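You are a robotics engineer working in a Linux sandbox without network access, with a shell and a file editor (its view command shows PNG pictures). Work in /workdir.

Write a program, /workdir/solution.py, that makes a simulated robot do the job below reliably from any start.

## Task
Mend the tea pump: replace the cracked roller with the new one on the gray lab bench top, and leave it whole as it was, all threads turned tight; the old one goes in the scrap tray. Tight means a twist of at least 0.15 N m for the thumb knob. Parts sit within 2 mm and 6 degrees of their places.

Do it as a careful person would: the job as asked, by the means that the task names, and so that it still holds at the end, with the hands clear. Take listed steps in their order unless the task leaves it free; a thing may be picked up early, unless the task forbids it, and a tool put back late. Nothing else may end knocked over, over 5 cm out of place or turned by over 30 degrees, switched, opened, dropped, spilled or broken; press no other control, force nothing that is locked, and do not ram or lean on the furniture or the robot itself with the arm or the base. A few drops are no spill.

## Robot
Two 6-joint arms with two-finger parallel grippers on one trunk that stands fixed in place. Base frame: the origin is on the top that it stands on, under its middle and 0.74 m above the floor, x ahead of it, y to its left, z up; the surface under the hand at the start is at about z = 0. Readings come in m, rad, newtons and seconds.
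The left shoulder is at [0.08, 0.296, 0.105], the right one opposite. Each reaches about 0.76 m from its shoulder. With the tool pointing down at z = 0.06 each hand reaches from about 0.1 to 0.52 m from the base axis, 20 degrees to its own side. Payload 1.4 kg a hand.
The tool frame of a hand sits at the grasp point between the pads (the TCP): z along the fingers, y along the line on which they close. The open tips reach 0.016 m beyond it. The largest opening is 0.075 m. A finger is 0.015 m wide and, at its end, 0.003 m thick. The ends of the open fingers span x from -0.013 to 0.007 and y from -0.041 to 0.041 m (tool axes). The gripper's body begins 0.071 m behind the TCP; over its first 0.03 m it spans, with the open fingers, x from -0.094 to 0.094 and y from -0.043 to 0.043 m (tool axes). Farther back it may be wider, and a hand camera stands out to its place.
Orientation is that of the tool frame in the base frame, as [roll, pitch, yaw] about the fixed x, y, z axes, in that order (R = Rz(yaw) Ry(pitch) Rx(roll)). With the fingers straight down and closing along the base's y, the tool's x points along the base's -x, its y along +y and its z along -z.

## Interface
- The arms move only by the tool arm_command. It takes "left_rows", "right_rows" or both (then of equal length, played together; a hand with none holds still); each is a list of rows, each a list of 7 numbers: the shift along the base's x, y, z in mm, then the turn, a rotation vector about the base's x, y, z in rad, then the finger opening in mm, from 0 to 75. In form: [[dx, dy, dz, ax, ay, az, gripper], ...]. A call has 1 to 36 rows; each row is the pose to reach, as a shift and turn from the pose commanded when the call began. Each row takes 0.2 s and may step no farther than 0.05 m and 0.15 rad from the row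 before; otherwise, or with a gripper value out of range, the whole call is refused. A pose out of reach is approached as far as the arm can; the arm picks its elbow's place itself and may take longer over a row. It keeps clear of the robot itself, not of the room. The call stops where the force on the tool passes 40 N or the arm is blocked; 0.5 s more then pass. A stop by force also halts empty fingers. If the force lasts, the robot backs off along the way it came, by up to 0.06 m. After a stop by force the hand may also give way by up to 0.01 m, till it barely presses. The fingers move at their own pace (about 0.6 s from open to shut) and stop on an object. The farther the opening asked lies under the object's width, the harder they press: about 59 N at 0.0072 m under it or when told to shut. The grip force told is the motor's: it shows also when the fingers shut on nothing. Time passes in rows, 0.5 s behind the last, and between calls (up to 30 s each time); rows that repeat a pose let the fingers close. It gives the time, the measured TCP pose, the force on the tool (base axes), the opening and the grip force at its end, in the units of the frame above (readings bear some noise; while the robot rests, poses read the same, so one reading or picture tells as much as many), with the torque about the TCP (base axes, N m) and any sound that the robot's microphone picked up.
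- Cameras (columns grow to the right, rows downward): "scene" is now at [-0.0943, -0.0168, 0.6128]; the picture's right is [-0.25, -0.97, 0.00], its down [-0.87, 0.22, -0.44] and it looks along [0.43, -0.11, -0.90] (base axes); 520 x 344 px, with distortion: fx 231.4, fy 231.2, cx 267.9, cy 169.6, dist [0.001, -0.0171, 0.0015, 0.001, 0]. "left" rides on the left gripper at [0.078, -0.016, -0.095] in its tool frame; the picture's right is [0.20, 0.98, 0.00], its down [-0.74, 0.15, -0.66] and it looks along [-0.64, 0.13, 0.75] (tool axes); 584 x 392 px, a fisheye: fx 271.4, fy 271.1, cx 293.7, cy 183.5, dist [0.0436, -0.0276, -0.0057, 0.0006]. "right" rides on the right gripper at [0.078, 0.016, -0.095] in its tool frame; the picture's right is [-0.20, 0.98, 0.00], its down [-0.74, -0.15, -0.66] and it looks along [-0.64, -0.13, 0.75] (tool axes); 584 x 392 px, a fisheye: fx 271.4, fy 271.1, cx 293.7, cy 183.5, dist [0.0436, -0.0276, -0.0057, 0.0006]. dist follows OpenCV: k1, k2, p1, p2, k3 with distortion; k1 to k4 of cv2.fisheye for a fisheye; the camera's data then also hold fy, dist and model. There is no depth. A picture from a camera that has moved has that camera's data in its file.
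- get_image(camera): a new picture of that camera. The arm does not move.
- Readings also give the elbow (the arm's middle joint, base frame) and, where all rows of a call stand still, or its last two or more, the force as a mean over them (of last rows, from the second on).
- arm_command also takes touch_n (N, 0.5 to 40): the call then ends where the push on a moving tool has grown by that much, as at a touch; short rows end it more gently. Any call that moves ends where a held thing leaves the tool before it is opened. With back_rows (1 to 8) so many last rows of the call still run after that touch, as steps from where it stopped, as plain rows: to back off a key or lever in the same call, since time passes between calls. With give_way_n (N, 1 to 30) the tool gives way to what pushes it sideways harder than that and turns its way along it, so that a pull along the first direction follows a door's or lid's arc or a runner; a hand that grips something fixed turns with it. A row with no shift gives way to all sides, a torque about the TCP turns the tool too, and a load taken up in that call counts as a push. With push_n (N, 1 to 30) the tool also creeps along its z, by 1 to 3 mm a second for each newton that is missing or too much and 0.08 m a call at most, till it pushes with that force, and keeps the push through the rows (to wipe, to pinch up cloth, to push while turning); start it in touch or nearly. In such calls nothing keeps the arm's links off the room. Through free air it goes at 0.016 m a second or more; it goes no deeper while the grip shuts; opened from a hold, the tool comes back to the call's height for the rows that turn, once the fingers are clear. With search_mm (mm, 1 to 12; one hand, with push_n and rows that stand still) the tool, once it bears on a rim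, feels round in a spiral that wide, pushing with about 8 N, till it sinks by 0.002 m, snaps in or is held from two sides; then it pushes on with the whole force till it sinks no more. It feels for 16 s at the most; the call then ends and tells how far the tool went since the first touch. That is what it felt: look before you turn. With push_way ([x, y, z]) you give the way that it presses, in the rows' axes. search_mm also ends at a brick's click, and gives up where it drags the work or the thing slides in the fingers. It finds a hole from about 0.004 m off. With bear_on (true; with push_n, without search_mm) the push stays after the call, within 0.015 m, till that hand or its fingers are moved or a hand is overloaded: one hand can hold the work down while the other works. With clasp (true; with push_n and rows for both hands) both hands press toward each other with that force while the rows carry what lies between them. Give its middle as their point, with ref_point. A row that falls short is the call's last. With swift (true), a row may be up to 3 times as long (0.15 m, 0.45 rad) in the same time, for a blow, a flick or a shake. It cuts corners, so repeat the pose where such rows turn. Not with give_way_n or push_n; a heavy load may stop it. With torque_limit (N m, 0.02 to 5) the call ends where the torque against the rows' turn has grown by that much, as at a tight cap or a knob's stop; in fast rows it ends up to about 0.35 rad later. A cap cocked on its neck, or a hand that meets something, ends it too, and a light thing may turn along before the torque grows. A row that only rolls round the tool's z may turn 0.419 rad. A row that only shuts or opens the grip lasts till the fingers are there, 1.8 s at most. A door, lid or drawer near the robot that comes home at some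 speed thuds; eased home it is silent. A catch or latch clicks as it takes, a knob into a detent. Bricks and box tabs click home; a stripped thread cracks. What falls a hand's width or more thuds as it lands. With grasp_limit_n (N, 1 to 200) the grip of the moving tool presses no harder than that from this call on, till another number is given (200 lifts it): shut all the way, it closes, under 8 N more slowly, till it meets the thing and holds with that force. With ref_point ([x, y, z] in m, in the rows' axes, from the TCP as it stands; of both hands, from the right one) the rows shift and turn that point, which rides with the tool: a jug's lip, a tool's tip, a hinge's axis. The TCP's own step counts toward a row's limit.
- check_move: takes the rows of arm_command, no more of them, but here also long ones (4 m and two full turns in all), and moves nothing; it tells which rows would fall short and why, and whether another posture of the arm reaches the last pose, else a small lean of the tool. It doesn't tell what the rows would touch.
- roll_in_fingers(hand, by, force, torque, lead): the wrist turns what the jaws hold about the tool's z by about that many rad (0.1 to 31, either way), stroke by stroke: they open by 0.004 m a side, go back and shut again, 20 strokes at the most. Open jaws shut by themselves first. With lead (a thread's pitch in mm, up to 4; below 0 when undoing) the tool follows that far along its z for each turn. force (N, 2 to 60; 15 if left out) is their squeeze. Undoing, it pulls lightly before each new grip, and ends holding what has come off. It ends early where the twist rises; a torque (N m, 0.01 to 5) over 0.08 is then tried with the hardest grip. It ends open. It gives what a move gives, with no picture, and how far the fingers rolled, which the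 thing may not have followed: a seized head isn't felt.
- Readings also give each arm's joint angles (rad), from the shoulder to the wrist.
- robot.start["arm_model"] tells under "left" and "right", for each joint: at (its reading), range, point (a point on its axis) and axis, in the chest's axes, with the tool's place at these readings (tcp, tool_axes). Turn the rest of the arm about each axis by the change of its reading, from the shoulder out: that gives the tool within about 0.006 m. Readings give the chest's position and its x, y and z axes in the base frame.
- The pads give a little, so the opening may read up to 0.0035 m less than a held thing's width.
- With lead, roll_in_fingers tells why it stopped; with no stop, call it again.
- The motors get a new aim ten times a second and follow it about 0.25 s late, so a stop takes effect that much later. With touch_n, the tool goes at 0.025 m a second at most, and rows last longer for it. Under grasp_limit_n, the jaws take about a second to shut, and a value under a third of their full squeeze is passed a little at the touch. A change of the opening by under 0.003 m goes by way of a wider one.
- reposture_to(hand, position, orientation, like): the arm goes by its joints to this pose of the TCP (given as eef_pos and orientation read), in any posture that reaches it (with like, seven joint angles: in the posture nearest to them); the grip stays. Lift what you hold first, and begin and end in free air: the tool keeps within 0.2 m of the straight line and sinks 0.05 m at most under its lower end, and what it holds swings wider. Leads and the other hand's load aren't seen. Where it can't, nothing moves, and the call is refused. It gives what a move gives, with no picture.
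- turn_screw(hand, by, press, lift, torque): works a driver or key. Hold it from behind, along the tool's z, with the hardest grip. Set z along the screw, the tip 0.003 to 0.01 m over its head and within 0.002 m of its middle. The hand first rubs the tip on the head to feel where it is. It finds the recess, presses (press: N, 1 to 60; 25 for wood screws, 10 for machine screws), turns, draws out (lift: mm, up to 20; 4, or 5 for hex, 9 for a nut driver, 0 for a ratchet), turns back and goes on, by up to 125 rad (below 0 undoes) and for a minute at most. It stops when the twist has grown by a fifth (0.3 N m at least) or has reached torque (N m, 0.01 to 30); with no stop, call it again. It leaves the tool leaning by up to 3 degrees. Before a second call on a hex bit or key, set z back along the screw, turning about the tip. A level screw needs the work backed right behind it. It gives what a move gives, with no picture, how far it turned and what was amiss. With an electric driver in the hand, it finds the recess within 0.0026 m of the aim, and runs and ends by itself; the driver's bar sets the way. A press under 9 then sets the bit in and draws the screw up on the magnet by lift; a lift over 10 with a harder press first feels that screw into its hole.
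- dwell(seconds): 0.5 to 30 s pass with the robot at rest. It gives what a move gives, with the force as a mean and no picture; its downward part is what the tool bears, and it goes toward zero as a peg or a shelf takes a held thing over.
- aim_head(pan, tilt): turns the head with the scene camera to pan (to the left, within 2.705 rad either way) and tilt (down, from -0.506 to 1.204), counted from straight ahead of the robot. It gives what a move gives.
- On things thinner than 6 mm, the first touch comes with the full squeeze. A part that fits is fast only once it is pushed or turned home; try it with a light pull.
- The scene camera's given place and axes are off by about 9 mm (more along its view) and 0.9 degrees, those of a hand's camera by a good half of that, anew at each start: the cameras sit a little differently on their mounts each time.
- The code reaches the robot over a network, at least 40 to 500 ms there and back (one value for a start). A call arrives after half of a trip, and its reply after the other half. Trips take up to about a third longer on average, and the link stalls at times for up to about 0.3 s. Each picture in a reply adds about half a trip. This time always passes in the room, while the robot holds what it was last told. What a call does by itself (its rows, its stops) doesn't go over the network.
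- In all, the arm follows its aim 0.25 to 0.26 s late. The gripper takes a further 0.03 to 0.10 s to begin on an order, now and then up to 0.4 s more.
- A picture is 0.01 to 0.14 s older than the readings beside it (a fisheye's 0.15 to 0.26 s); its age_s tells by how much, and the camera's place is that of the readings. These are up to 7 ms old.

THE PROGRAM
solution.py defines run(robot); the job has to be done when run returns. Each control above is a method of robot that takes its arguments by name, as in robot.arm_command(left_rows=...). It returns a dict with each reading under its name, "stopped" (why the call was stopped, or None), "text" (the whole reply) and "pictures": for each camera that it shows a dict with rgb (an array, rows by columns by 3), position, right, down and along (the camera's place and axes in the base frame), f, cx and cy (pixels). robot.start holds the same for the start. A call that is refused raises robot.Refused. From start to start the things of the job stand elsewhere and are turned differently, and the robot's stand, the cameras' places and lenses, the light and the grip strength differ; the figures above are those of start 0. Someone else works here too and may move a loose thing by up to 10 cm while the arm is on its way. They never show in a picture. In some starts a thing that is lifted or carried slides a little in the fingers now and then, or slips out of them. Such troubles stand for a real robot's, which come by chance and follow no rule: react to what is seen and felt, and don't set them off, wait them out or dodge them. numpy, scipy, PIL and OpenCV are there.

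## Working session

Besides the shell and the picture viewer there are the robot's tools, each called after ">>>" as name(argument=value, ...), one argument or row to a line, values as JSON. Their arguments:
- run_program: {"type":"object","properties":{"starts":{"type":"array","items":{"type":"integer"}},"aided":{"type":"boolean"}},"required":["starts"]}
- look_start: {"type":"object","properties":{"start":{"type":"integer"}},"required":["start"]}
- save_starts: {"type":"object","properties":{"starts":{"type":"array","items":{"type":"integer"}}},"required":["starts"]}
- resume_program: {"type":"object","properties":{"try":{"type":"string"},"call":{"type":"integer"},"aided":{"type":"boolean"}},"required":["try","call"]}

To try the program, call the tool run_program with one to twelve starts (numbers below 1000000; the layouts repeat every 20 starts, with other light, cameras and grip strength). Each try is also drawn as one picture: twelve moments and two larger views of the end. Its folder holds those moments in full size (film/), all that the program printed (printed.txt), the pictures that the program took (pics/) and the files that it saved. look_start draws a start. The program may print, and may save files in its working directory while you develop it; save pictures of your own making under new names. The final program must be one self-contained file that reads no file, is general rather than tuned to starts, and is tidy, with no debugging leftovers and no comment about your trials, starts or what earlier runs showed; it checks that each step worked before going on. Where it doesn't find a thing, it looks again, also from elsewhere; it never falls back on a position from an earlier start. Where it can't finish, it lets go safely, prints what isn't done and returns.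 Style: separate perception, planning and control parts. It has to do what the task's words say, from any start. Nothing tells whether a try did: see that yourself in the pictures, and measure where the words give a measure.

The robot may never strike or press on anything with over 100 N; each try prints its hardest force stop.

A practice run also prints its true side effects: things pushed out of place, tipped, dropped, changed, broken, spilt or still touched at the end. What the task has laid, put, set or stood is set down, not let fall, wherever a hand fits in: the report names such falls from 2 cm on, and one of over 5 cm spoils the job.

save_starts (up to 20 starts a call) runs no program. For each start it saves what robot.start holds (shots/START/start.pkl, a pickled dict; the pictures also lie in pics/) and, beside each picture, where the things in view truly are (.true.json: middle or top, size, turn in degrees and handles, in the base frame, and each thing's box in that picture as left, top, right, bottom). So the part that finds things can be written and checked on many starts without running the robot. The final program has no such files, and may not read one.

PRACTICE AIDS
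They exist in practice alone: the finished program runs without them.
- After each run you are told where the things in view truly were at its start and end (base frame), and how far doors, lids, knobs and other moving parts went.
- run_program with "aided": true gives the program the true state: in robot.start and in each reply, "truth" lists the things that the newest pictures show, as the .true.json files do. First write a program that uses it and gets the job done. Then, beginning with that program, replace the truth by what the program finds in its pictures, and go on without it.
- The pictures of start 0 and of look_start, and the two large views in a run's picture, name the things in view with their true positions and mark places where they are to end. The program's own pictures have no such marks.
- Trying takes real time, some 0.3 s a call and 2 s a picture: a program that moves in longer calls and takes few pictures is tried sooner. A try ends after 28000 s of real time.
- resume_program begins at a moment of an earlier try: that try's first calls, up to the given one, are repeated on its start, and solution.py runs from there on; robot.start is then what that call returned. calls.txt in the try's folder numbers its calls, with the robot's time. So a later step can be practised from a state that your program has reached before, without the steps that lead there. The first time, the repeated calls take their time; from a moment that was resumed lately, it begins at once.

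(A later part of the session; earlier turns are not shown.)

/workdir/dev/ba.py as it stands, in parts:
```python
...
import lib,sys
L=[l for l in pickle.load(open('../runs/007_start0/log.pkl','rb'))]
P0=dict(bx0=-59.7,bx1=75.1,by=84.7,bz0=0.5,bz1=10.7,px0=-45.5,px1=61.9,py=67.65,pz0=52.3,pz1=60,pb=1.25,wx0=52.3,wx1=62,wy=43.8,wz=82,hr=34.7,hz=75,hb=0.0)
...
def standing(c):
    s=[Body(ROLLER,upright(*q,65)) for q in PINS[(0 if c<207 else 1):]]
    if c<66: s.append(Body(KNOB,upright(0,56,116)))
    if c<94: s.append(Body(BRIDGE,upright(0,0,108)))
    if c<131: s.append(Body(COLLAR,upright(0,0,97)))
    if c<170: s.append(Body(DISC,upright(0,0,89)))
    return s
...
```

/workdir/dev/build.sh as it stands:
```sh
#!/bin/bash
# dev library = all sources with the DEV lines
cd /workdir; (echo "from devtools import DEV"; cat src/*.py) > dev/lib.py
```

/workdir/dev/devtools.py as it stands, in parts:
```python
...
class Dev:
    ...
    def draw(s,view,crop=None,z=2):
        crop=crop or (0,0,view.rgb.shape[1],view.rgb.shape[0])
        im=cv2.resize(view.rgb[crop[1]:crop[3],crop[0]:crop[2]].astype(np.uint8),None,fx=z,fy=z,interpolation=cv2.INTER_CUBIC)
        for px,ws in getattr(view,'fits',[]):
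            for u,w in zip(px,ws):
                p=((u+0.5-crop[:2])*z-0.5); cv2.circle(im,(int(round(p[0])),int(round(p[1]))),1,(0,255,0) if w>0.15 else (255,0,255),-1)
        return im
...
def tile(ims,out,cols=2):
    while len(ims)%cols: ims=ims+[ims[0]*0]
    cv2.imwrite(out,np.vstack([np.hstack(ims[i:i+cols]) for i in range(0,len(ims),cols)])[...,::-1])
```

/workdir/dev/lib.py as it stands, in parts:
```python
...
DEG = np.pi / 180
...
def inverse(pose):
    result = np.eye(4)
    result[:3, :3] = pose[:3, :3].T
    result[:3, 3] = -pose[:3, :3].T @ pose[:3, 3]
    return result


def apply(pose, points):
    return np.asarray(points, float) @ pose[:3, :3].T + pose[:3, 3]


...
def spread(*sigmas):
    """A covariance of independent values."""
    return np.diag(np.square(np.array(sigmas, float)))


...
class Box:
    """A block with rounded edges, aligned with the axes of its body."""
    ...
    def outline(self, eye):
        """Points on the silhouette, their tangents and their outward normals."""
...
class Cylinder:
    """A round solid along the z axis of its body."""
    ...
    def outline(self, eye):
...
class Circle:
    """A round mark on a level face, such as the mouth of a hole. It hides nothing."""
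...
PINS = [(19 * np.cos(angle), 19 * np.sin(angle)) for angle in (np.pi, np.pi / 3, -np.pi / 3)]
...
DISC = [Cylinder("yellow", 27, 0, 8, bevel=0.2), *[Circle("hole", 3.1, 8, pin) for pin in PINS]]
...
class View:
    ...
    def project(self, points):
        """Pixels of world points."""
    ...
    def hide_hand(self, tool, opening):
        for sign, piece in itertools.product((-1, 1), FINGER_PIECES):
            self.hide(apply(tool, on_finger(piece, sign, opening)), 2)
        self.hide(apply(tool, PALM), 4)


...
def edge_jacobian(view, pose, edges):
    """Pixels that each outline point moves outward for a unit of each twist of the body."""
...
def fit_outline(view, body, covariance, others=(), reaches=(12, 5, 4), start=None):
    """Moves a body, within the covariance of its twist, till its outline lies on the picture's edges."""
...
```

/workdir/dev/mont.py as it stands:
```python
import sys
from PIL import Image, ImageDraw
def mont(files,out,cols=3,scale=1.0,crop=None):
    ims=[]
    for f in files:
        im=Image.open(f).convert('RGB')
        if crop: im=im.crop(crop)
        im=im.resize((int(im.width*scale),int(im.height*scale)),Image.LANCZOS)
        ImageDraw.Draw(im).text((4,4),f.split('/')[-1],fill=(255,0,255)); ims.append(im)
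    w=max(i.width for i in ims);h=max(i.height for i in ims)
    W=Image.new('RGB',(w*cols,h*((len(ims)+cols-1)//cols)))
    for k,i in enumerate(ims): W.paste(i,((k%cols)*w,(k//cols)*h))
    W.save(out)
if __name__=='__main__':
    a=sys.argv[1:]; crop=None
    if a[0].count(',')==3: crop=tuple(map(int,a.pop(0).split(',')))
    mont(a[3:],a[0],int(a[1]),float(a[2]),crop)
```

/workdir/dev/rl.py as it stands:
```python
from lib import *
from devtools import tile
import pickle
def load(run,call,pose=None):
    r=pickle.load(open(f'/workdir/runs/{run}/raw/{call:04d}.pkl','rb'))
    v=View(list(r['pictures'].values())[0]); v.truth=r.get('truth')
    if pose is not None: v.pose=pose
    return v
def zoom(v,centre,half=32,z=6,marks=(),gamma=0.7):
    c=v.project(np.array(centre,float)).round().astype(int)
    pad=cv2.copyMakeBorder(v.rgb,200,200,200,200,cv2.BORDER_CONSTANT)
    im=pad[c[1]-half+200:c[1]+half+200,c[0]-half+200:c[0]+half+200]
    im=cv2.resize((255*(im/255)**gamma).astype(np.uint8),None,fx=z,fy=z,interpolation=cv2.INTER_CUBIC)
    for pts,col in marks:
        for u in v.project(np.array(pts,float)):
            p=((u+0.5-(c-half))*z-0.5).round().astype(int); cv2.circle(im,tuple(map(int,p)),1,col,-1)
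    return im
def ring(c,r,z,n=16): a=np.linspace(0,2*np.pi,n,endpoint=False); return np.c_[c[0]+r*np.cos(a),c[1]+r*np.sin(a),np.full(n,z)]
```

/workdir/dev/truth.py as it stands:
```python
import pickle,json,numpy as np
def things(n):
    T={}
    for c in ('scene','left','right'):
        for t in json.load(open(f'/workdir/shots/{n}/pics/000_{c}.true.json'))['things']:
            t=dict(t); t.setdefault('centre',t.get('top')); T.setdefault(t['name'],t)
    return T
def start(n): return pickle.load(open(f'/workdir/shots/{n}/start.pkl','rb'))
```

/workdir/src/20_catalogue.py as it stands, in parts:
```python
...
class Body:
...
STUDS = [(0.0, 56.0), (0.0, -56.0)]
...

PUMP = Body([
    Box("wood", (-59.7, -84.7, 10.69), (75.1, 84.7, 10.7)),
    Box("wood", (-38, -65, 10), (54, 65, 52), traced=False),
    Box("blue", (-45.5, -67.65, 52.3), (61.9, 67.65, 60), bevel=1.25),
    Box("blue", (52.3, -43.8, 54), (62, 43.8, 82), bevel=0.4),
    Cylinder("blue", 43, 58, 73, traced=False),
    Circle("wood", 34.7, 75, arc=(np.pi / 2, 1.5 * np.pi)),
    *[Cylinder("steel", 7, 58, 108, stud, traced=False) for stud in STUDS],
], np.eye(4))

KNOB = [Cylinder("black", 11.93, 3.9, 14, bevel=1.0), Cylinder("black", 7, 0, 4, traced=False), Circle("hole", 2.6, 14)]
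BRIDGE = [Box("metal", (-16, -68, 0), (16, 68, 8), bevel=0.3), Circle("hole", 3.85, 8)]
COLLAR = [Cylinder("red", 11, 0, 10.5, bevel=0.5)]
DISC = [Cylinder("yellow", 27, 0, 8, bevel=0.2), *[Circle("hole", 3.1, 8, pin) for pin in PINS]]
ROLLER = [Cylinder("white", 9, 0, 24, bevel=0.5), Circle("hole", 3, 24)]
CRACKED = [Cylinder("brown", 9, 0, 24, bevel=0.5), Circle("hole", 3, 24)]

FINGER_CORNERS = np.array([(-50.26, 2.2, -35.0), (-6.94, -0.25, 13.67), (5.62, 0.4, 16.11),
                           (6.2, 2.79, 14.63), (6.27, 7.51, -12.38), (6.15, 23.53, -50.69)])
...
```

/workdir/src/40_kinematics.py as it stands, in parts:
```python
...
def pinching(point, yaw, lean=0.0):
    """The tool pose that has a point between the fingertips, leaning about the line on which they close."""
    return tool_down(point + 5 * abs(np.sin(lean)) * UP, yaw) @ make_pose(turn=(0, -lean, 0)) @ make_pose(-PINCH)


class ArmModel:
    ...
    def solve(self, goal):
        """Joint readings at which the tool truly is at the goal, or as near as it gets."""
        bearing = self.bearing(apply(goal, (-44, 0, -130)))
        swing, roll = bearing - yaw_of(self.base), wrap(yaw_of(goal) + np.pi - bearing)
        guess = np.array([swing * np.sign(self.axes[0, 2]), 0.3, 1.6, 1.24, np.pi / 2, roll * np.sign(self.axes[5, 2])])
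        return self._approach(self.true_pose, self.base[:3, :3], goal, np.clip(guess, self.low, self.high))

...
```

View /workdir/v/a.png

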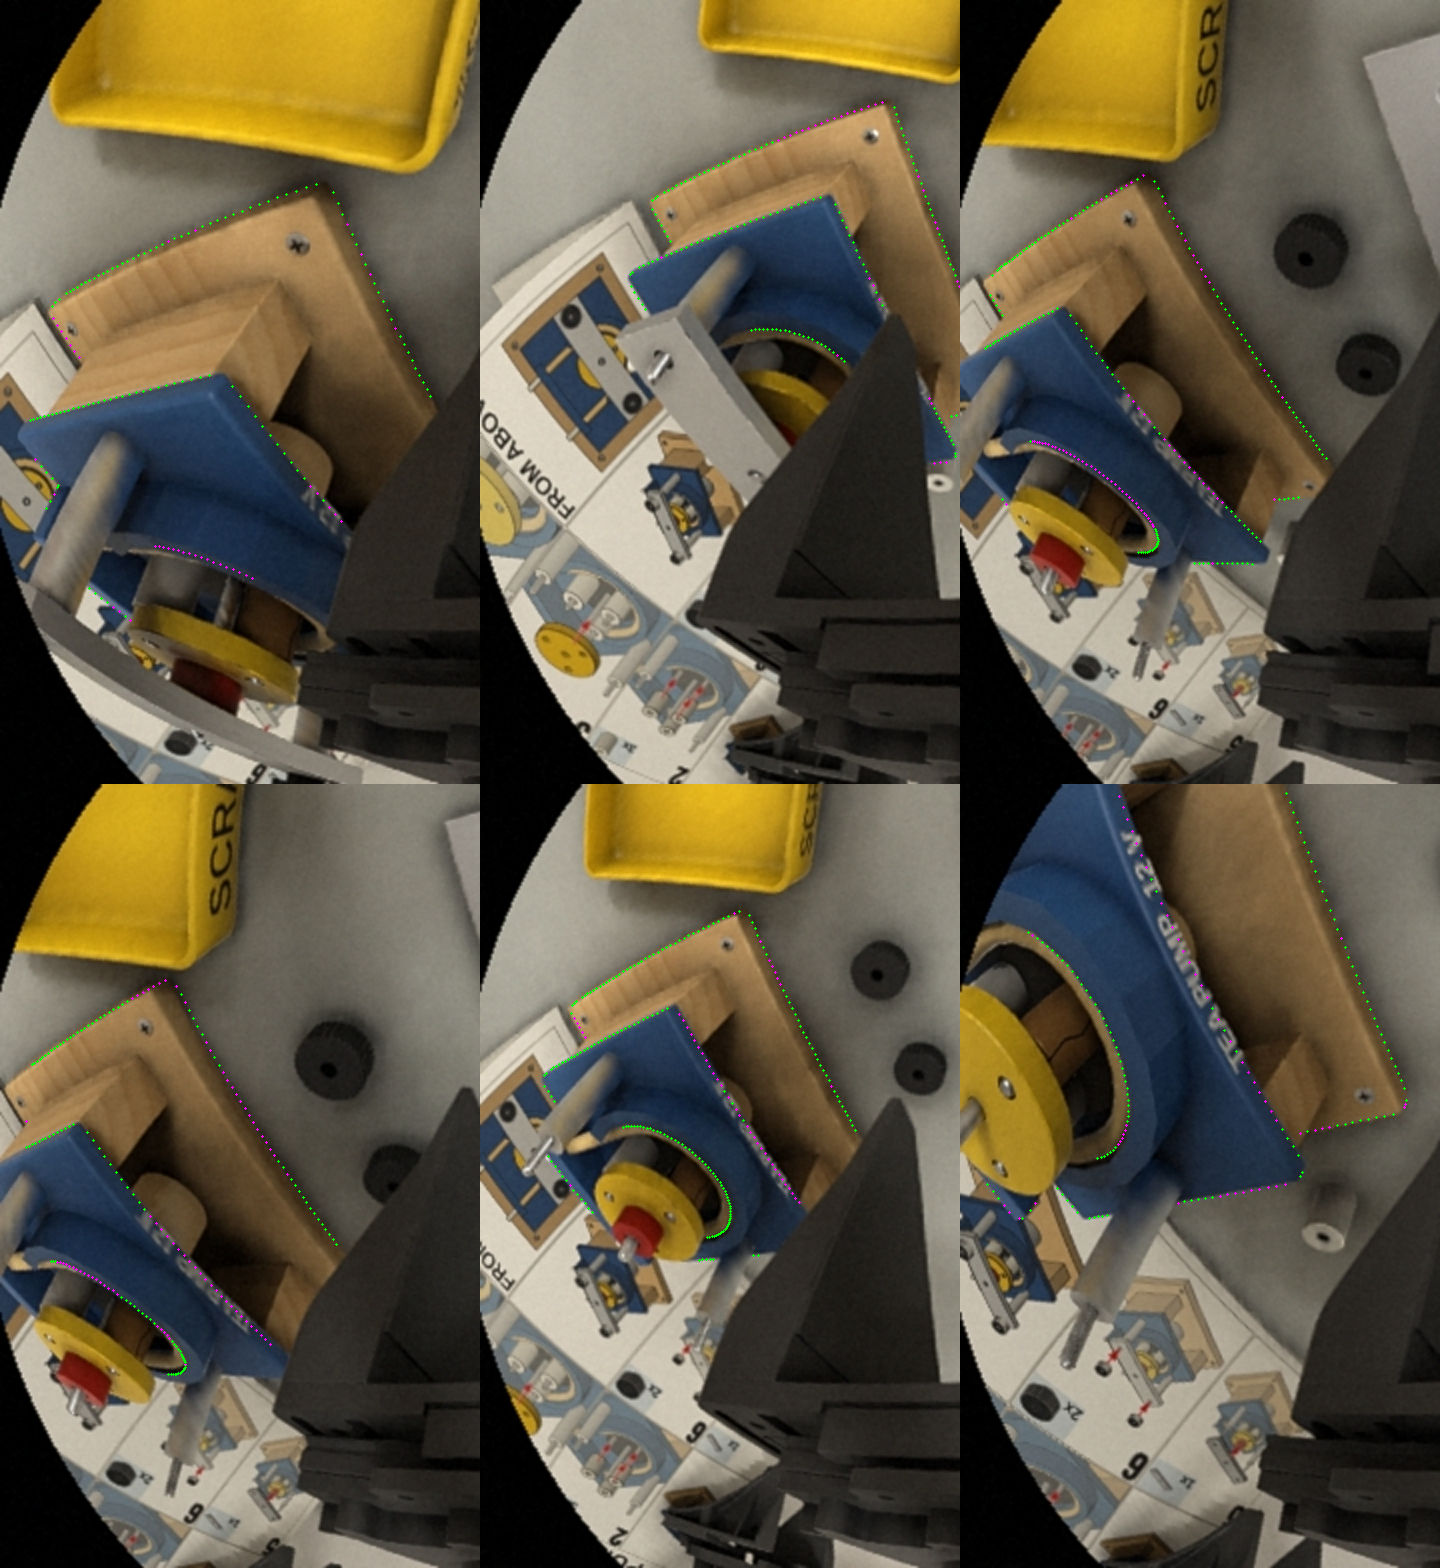

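```bash
cd /workdir/dev; cat > ba2.py <<'E'
from ba import *
import ba
P=dict(P0,bb=1.5,bz0=0,bz1=11.5,bx0=-60,bx1=75.3,by=85)
def pump(p):
    s=ba.pump(p); s[0]=Box("wood",(p['bx0'],-p['by'],p['bz0']),(p['bx1'],p['by'],p['bz1']),bevel=p['bb']); return s
def extra(c):
    s=[]
    if 95<c<167: s+=[Cylinder('yellow',27,89,97,bevel=0.2)]+[Circle('hole',3.1,97,q) for q in PINS]
    if c>172: s+=[Cylinder('white',9,65,89,q,bevel=0.4) for q in PINS[1:]]
    return s
V=[]
for c,tag,pose,tool,op,anch in L:
    if 22<c<66 or tag.endswith(('lifted','shut','down')) or 209<c<218: continue
    v=load('007_start0',c,pose); v.hide_hand(tool,op); del v.light,v.warmth,v.redness; V.append([c,tag,v,np.eye(4),tool])
keys=[k for k in P if k not in('bz0',)]
def others(c): return [b for b in standing(c) if not (95<c<167 and b.solids is DISC) and not (c>172 and b.pose[0,3]>0)]
for it in range(5):
    H=np.eye(len(keys))*0.5; g=np.zeros(len(keys)); tot=[0,0]
    for e in V:
        c,tag,v,pose,tool=e
        f=fit_outline(v,Body(pump(P)+extra(c),pose),spread(3,3,3,DEG,DEG,DEG),others(c),(12,5,4) if it==0 else (4,4)); e[3]=f.pose; v.fits=[]
        ed,w,r,_=f.debug; tot[0]+=f.matched; tot[1]+=f.traced
        eye=apply(inverse(f.pose),v.pose[:3,3])
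        def pix(p):
            o=[s.outline(eye)[0] for s in pump(p)+extra(c) if s.traced]; return np.concatenate(o)
        b=pix(P)
        if ed.index.max()>=len(b) or np.abs(b[ed.index]-ed.points).max()>0.5: continue
        b0=v.project(apply(f.pose,b[ed.index])); cols=[]
        for k in keys:
            q=dict(P); q[k]+=1e-3; a=pix(q)
            cols.append(((v.project(apply(f.pose,a[ed.index]))-b0)*ed.normals).sum(1)/1e-3 if len(a)==len(b) else 0*r)
        A=np.array(cols).T; ed.pixels=v.project(apply(f.pose,ed.points)); J=edge_jacobian(v,f.pose,ed)
        M=np.linalg.inv((J.T*w)@J+np.linalg.inv(spread(3,3,3,DEG,DEG,DEG))); B=(A.T*w)@J
        H+=(A.T*w)@A-B@M@B.T; g+=(A.T*w)@r-B@M@((J.T*w)@r)
        if it==4 and (f.support<0.88): print(c,tag,f.matched,f.traced,DEV.tw(tool,inverse(f.pose)@tool))
    d=np.linalg.solve(H,g)
    for k,x in zip(keys,d): P[k]+=x
    print(tot,{k:round(float(x),2) for k,x in P.items()})
E
time python3 ba2.py
```

```text
[13127, 14690] {'bx0': -60.0, 'bx1': 74.78, 'by': 84.94, 'bz0': 0.0, 'bz1': 12.08, 'px0': -45.72, 'px1': 61.89, 'py': 67.83, 'pz0': 52.52, 'pz1': 59.94, 'pb': 1.33, 'wx0': 52.4, 'wx1': 62.03, 'wy': 43.92, 'wz': 81.92, 'hr': 35.25, 'hz': 75.15, 'hb': -0.48, 'bb': 1.54}
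[13224, 14691] {'bx0': -59.69, 'bx1': 74.68, 'by': 84.78, 'bz0': 0.0, 'bz1': 12.31, 'px0': -45.68, 'px1': 61.91, 'py': 67.81, 'pz0': 52.61, 'pz1': 60.0, 'pb': 1.27, 'wx0': 52.5, 'wx1': 62.02, 'wy': 43.94, 'wz': 82.04, 'hr': 35.52, 'hz': 75.28, 'hb': -0.78, 'bb': 1.22}
[13247, 14694] {'bx0': -59.57, 'bx1': 74.64, 'by': 84.71, 'bz0': 0.0, 'bz1': 12.47, 'px0': -45.66, 'px1': 61.91, 'py': 67.8, 'pz0': 52.62, 'pz1': 60.06, 'pb': 1.27, 'wx0': 52.55, 'wx1': 62.01, 'wy': 43.95, 'wz': 82.1, 'hr': 35.7, 'hz': 75.36, 'hb': -0.98, 'bb': 1.17}
[13245, 14693] {'bx0': -59.51, 'bx1': 74.63, 'by': 84.69, 'bz0': 0.0, 'bz1': 12.56, 'px0': -45.64, 'px1': 61.9, 'py': 67.79, 'pz0': 52.59, 'pz1': 60.1, 'pb': 1.29, 'wx0': 52.58, 'wx1': 62.02, 'wy': 43.95, 'wz': 82.13, 'hr': 35.81, 'hz': 75.41, 'hb': -1.09, 'bb': 1.2}
3 thumb knob over 132 181 [ 1.77  3.99 -5.7  -1.44  0.36 -0.37]
5 thumb knob near 118 158 [ 0.82  4.9  -5.85 -1.   -0.88 -0.53]
10 thumb knob parked 118 161 [-0.07  3.44 -2.27 -0.32 -0.31  0.03]
12 thumb knob high 166 206 [ 2.05  3.54 -6.6  -0.87 -0.27 -0.07]
69 k near 93 147 [-0.44  2.98 -3.85 -0.55 -0.72  0.15]
73 k parked 135 160 [ 0.07  2.39 -3.12 -0.43 -0.61 -0.05]
97 bearing bridge over 243 308 [ 0.38  4.42 -4.14 -0.37 -0.27  0.28]
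99 bearing bridge near 103 193 [ 1.4  -0.27  4.16  2.32 -0.34 -0.54]
104 bearing bridge parked 159 231 [-0.52  4.64 -4.08 -0.43 -0.16  0.23]
134 shaft collar over 189 230 [ 0.34  1.94 -2.01 -0.19 -0.35  0.23]
136 shaft collar near 102 134 [ 0.46  2.16 -1.77 -0.42 -0.67 -0.03]
141 shaft collar parked 145 181 [ 0.16  2.03 -1.36 -0.11 -0.46  0.15]
143 shaft collar high 264 317 [ 0.44  0.7  -1.96 -0.3  -0.21 -0.05]
167 rotor disc at 207 240 [-0.03 -0.14 -0.49 -0.19  0.35  0.02]
193 s roller 210 241 [-0.7  -0.42  0.01 -0.17  0.26 -0.19]
197 cracked roller hover 208 252 [-1.03 -0.48 -0.48 -0.32  1.48 -0.02]
204 cracked roller at 204 243 [-0.73 -0.22 -0.4  -0.2   1.64 -0.03]
230 s pin 207 236 [-0.77 -0.47  0.07 -0.18  0.3  -0.17]
[13272, 14696] {'bx0': -59.49, 'bx1': 74.64, 'by': 84.68, 'bz0': 0.0, 'bz1': 12.6, 'px0': -45.63, 'px1': 61.9, 'py': 67.78, 'pz0': 52.54, 'pz1': 60.11, 'pb': 1.28, 'wx0': 52.59, 'wx1': 62.02, 'wy': 43.95, 'wz': 82.13, 'hr': 35.87, 'hz': 75.42, 'hb': -1.16, 'bb': 1.21}
real	0m14.975s
user	0m18.193s
sys	0m0.699s
```

```bash
cd /workdir; python3 - <<'E'
p='src/20_catalogue.py'; s=open(p).read()
a=s.index('PUMP = Body(['); b=s.index('FINGER_CORNERS')
s=s[:a]+'''PUMP = Body([
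    Box("wood", (-59.6, -84.7, 0), (74.7, 84.7, 12.1), bevel=1.2),
    Box("wood", (-38, -65, 10), (54, 65, 52), traced=False),
    Box("blue", (-45.6, -67.75, 52.4), (61.9, 67.75, 60), bevel=1.25),
    Box("blue", (52.4, -43.9, 54), (62, 43.9, 82), bevel=0.4),
    Cylinder("blue", 43, 58, 73.5, traced=False),
    Circle("wood", 35.25, 75.15, bevel=-0.5, arc=(np.pi / 2, 1.5 * np.pi)),
    *[Cylinder("steel", 7, 58, 108, stud, traced=False) for stud in STUDS],
], np.eye(4))

KNOB = [Cylinder("black", 11.93, 3.9, 14, bevel=1.0), Cylinder("black", 7, 0, 4, traced=False), Circle("hole", 2.6, 14)]
BRIDGE = [Box("metal", (-16, -68, 0), (16, 68, 8), bevel=0.3), *[Circle("hole", 3.85, 8, at) for at in [(0, 0), *STUDS]]]
COLLAR = [Cylinder("red", 11, 0, 10.5, bevel=0.5), Circle("hole", 3.5, 10.5)]
DISC = [Cylinder("yellow", 27, 0, 8, bevel=0.2), Circle("hole", 3.5, 8), *[Circle("hole", 3.1, 8, pin) for pin in PINS]]
ROLLER = [Cylinder("white", 9, 0, 24, bevel=0.5), Circle("hole", 3.1, 24)]
CRACKED = [Cylinder("brown", 9, 0, 24, bevel=0.5), Circle("hole", 3.1, 24)]

'''+s[b:]
open(p,'w').write(s)
E
bash dev/build.sh; cd dev; cat > held.py <<'E'
from ba import *
sets={'knob':(KNOB,7,0,[3,5,7]),'knob2':(KNOB,7,8,[67,69]),'bridge':(BRIDGE,5.3,0,[93,95,97,99,101]),'collar':(COLLAR,5.5,0,[130,132,134,136,138]),'disc':(DISC,5.3,0,[169,171,173,175,177]),'roller':(CRACKED,18.5,0,[206,208,210,212,214])}
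D={l[0]:l for l in L}; ims=[]
for n,(sol,pinch,lean,calls) in sets.items():
    load=inverse(pinching(np.array([0,0,pinch]),{'bridge':np.pi/2,'disc':0.3}.get(n,0),lean*DEG))
    for c in calls:
        _,tag,pose,tool,op,_=D[c]; v=load_(c,pose) if 0 else __import__('rl').load('007_start0',c,pose); v.hide_hand(tool,op)
        cov=spread(1.5,1.5,0.7,1*DEG,1*DEG,2*DEG)
        f=fit_outline(v,Body(sol,tool@load),cov,[],(12,5,4))
        print(n,c,tag,f.matched,f.traced,DEV.tw(tool@load,f.pose),np.sqrt(np.diag(f.covariance))/[1,1,1,DEG,DEG,DEG], 'world',DEV.tw(np.eye(4),f.pose)[:3])
        if c in calls[:3]: 
            u=v.project(apply(f.pose,(0,0,5))).astype(int); ims.append(DEV.draw(v,(u[0]-60,u[1]-55,u[0]+60,u[1]+55),3))
tile(ims[:3]+ims[3:4]+ims[5:],'../v/a.png',4)
E
python3 held.py
```

```text
knob 3 thumb knob over 37 38 [-0.2  -0.18 -0.55  0.05  0.19  0.  ] [0.44 0.3  0.57 0.96 0.92 2.  ] world [-99.92 -35.3   36.07]
knob 5 thumb knob near 21 37 [-0.37 -0.42 -0.18 -0.09  0.07  0.  ] [0.52 0.32 0.63 0.98 0.95 2.  ] world [-108.32  -43.3     6.28]
knob 7 thumb knob down 9 41 [-3.26 -0.73 -0.34  0.07 -0.25  0.  ] [0.48 0.45 0.67 0.99 0.99 2.  ] world [-103.55  -38.04   -4.33]
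knob2 67 knob lifted 38 38 [ 0.73 -0.63 -0.22  0.07  0.38  0.  ] [0.54 0.29 0.53 0.94 0.86 2.  ] world [ -1.69  54.93 142.15]
knob2 69 k near 37 38 [ 0.63 -0.48 -0.03 -0.02  0.25  0.  ] [0.54 0.3  0.53 0.96 0.86 2.  ] world [-109.04   11.06   11.39]
bridge 93 bearing bridge shut 94 103 [-0.18  1.77  0.08  0.08  0.05  0.37] [0.12 0.13 0.27 0.29 0.83 0.14] world [ -0.26   0.54 107.72]
bridge 95 bearing bridge lifted 94 102 [ 0.72  1.36 -0.1   0.09 -0.11  0.32] [0.13 0.14 0.28 0.29 0.85 0.15] world [  1.39   3.32 135.21]
bridge 97 bearing bridge over 83 103 [ 0.82  1.66 -0.35  0.37 -0.33  0.11] [0.16 0.16 0.33 0.33 0.89 0.17] world [-178.74  -26.58   40.46]
bridge 99 bearing bridge near 93 103 [ 0.63  1.58 -0.09  0.23  0.03  0.18] [0.12 0.15 0.29 0.3  0.83 0.14] world [-180.77  -30.19    8.54]
bridge 101 bearing bridge down 98 102 [ 0.69  1.06 -0.13  0.38 -0.02  0.25] [0.12 0.15 0.29 0.29 0.83 0.13] world [-179.21  -27.66   -1.58]
collar 130 shaft collar shut 19 35 [ 0.46  0.38 -0.03 -0.13  0.1   0.  ] [0.48 0.35 0.63 0.98 0.96 2.  ] world [-0.11  0.39 96.75]
collar 132 shaft collar lifted 27 36 [ 0.42 -0.05 -0.07  0.05 -0.17  0.  ] [0.43 0.29 0.59 0.96 0.93 2.  ] world [  1.21   1.4  130.39]
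collar 134 shaft collar over 29 35 [ 1.   -0.59 -0.07  0.02 -0.02  0.  ] [0.41 0.28 0.57 0.96 0.92 2.  ] world [-108.44   61.37   43.18]
collar 136 shaft collar near 29 35 [ 1.11 -0.41  0.09  0.04 -0.09  0.  ] [0.42 0.28 0.57 0.96 0.93 2.  ] world [-109.51   60.73    5.63]
collar 138 shaft collar down 30 35 [ 0.82 -0.52  0.09  0.03 -0.11 -0.  ] [0.41 0.28 0.58 0.96 0.93 2.  ] world [-104.12   64.19   -4.48]
disc 169 rotor disc shut 115 121 [-0.3   0.23  0.09  0.03  0.05 -0.19] [0.25 0.1  0.36 0.56 0.51 0.54] world [-0.21  0.15 89.94]
disc 171 rotor disc lifted 113 120 [-0.83  0.38  0.03 -0.05  0.21  0.09] [0.26 0.11 0.37 0.58 0.52 0.55] world [  0.26   0.92 129.79]
disc 173 rotor disc over 117 122 [ 0.54 -0.37 -0.55 -0.05  0.54  0.03] [0.26 0.1  0.36 0.56 0.53 0.58] world [-120.48  130.8    40.14]
disc 175 rotor disc near 117 121 [ 0.41 -0.11 -0.19 -0.01  0.35  0.05] [0.26 0.1  0.36 0.56 0.52 0.58] world [-120.24  131.42    7.46]
disc 177 rotor disc down 116 121 [ 0.4  -0.18 -0.46 -0.02  0.42 -0.01] [0.28 0.11 0.38 0.57 0.52 0.56] world [-116.5   130.32    1.1 ]
roller 206 cracked roller shut 18 42 [-1.95  1.08 -0.3  -0.2  -0.12 -0.  ] [0.43 0.29 0.66 0.87 0.9  2.  ] world [-20.49   0.55  64.12]
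roller 208 cracked roller lifted 36 39 [ 0.68 -0.08  0.13  0.31 -0.22 -0.  ] [0.39 0.25 0.61 0.7  0.75 2.  ] world [-18.54   0.45 106.58]
roller 210 cracked roller over 32 37 [ 1.03 -0.19  0.08  0.02 -0.37  0.  ] [0.37 0.23 0.61 0.73 0.77 2.  ] world [ -65.46 -145.23   46.46]
roller 212 cracked roller near 31 38 [ 1.06 -0.23  0.06 -0.07 -0.26  0.  ] [0.38 0.23 0.61 0.74 0.75 2.  ] world [ -64.32 -144.51   12.65]
roller 214 cracked roller down 31 38 [ 1.37 -0.27  0.07 -0.06 -0.27 -0.  ] [0.37 0.23 0.61 0.73 0.76 2.  ] world [ -64.39 -144.57    2.47]
```

View /workdir/v/a.png

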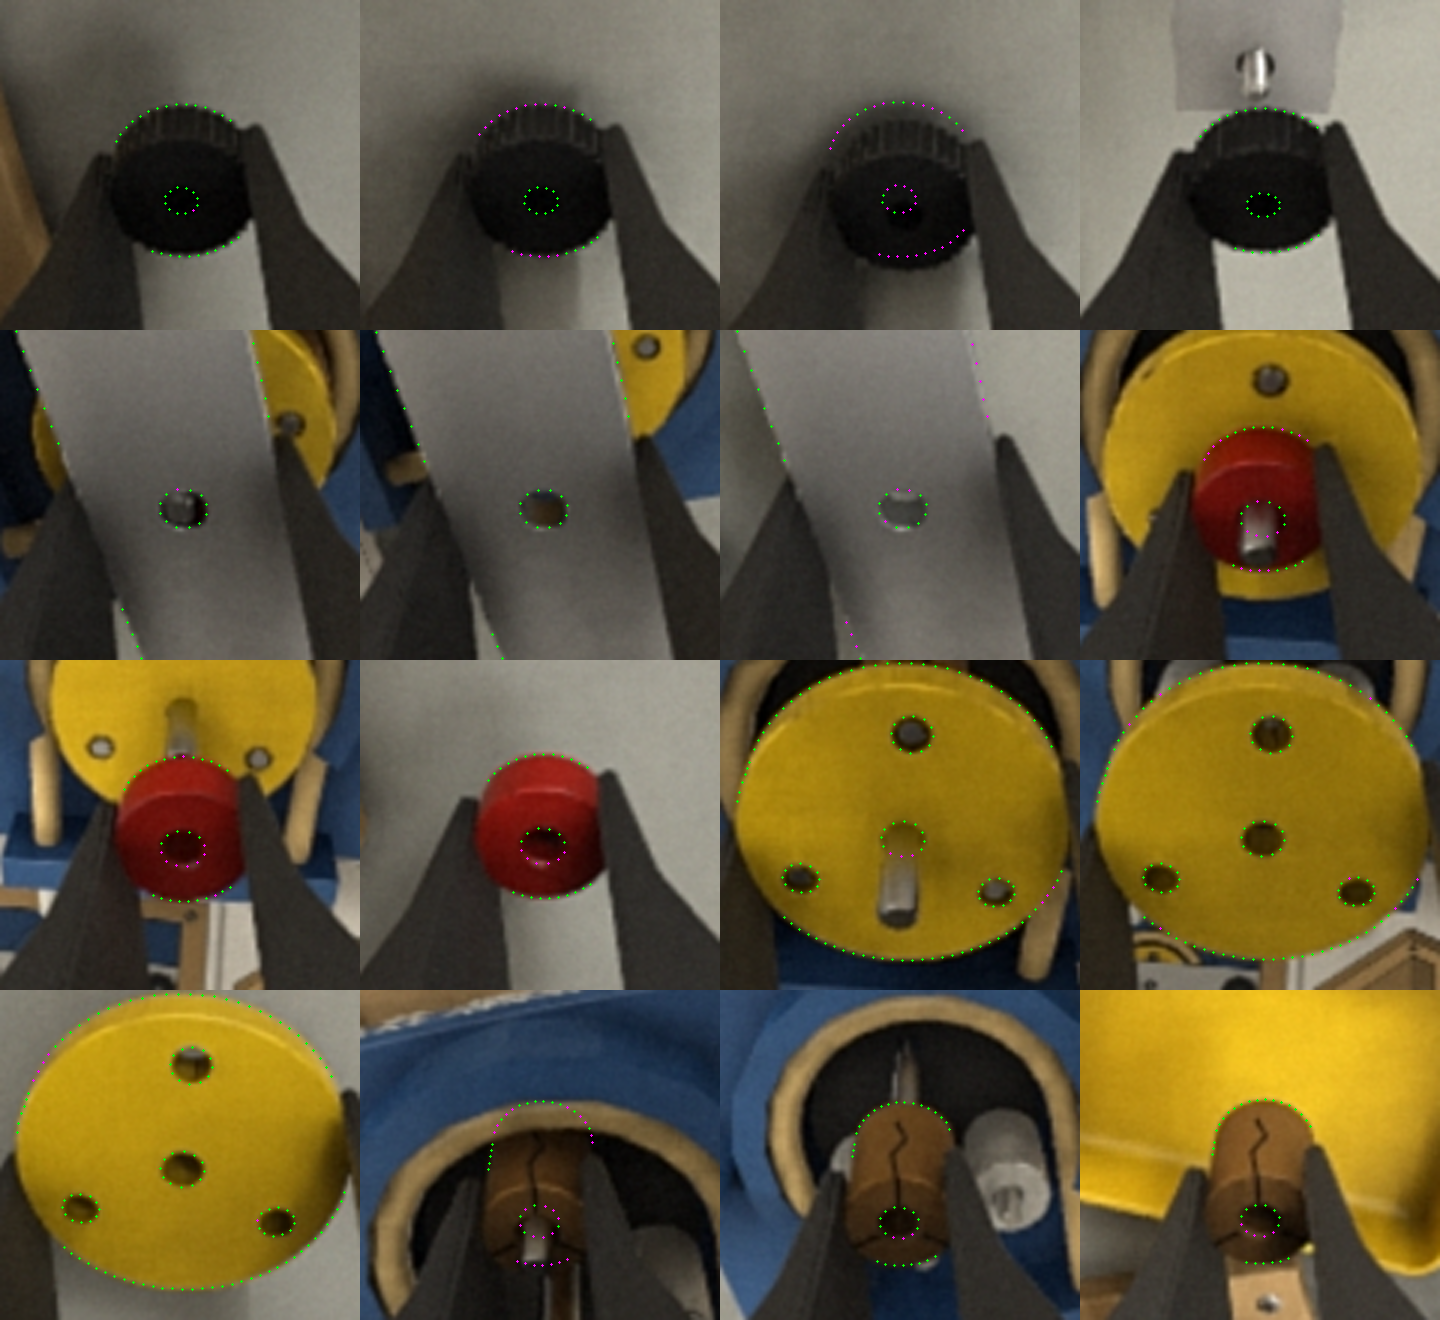

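```bash
cd /workdir; python3 dev/mont.py 100,40,420,280 v/a.png 5 1.0 $(for i in $(seq 0 19); do echo shots/$i/pics/000_scene.png; done); python3 - <<'E'
import sys; sys.path.insert(0,'dev')
from truth import *
print([start(n)['head pan, tilt'] for n in range(20)])
E
```

```text
[[-0.25, 1.114], [-0.429, 1.201], [-0.698, 1.199], [0.204, 1.04], [0.079, 1.03], [-0.161, 1.077], [-0.33, 1.049], [-0.002, 0.88], [-0.396, 0.993], [-0.4, 1.033], [-0.054, 1.089], [-0.377, 0.859], [-0.361, 1.143], [0.396, 1.023], [-0.398, 1.084], [-0.209, 0.998], [0.01, 0.922], [0.103, 1.061], [0.248, 0.962], [-0.319, 0.953]]
```

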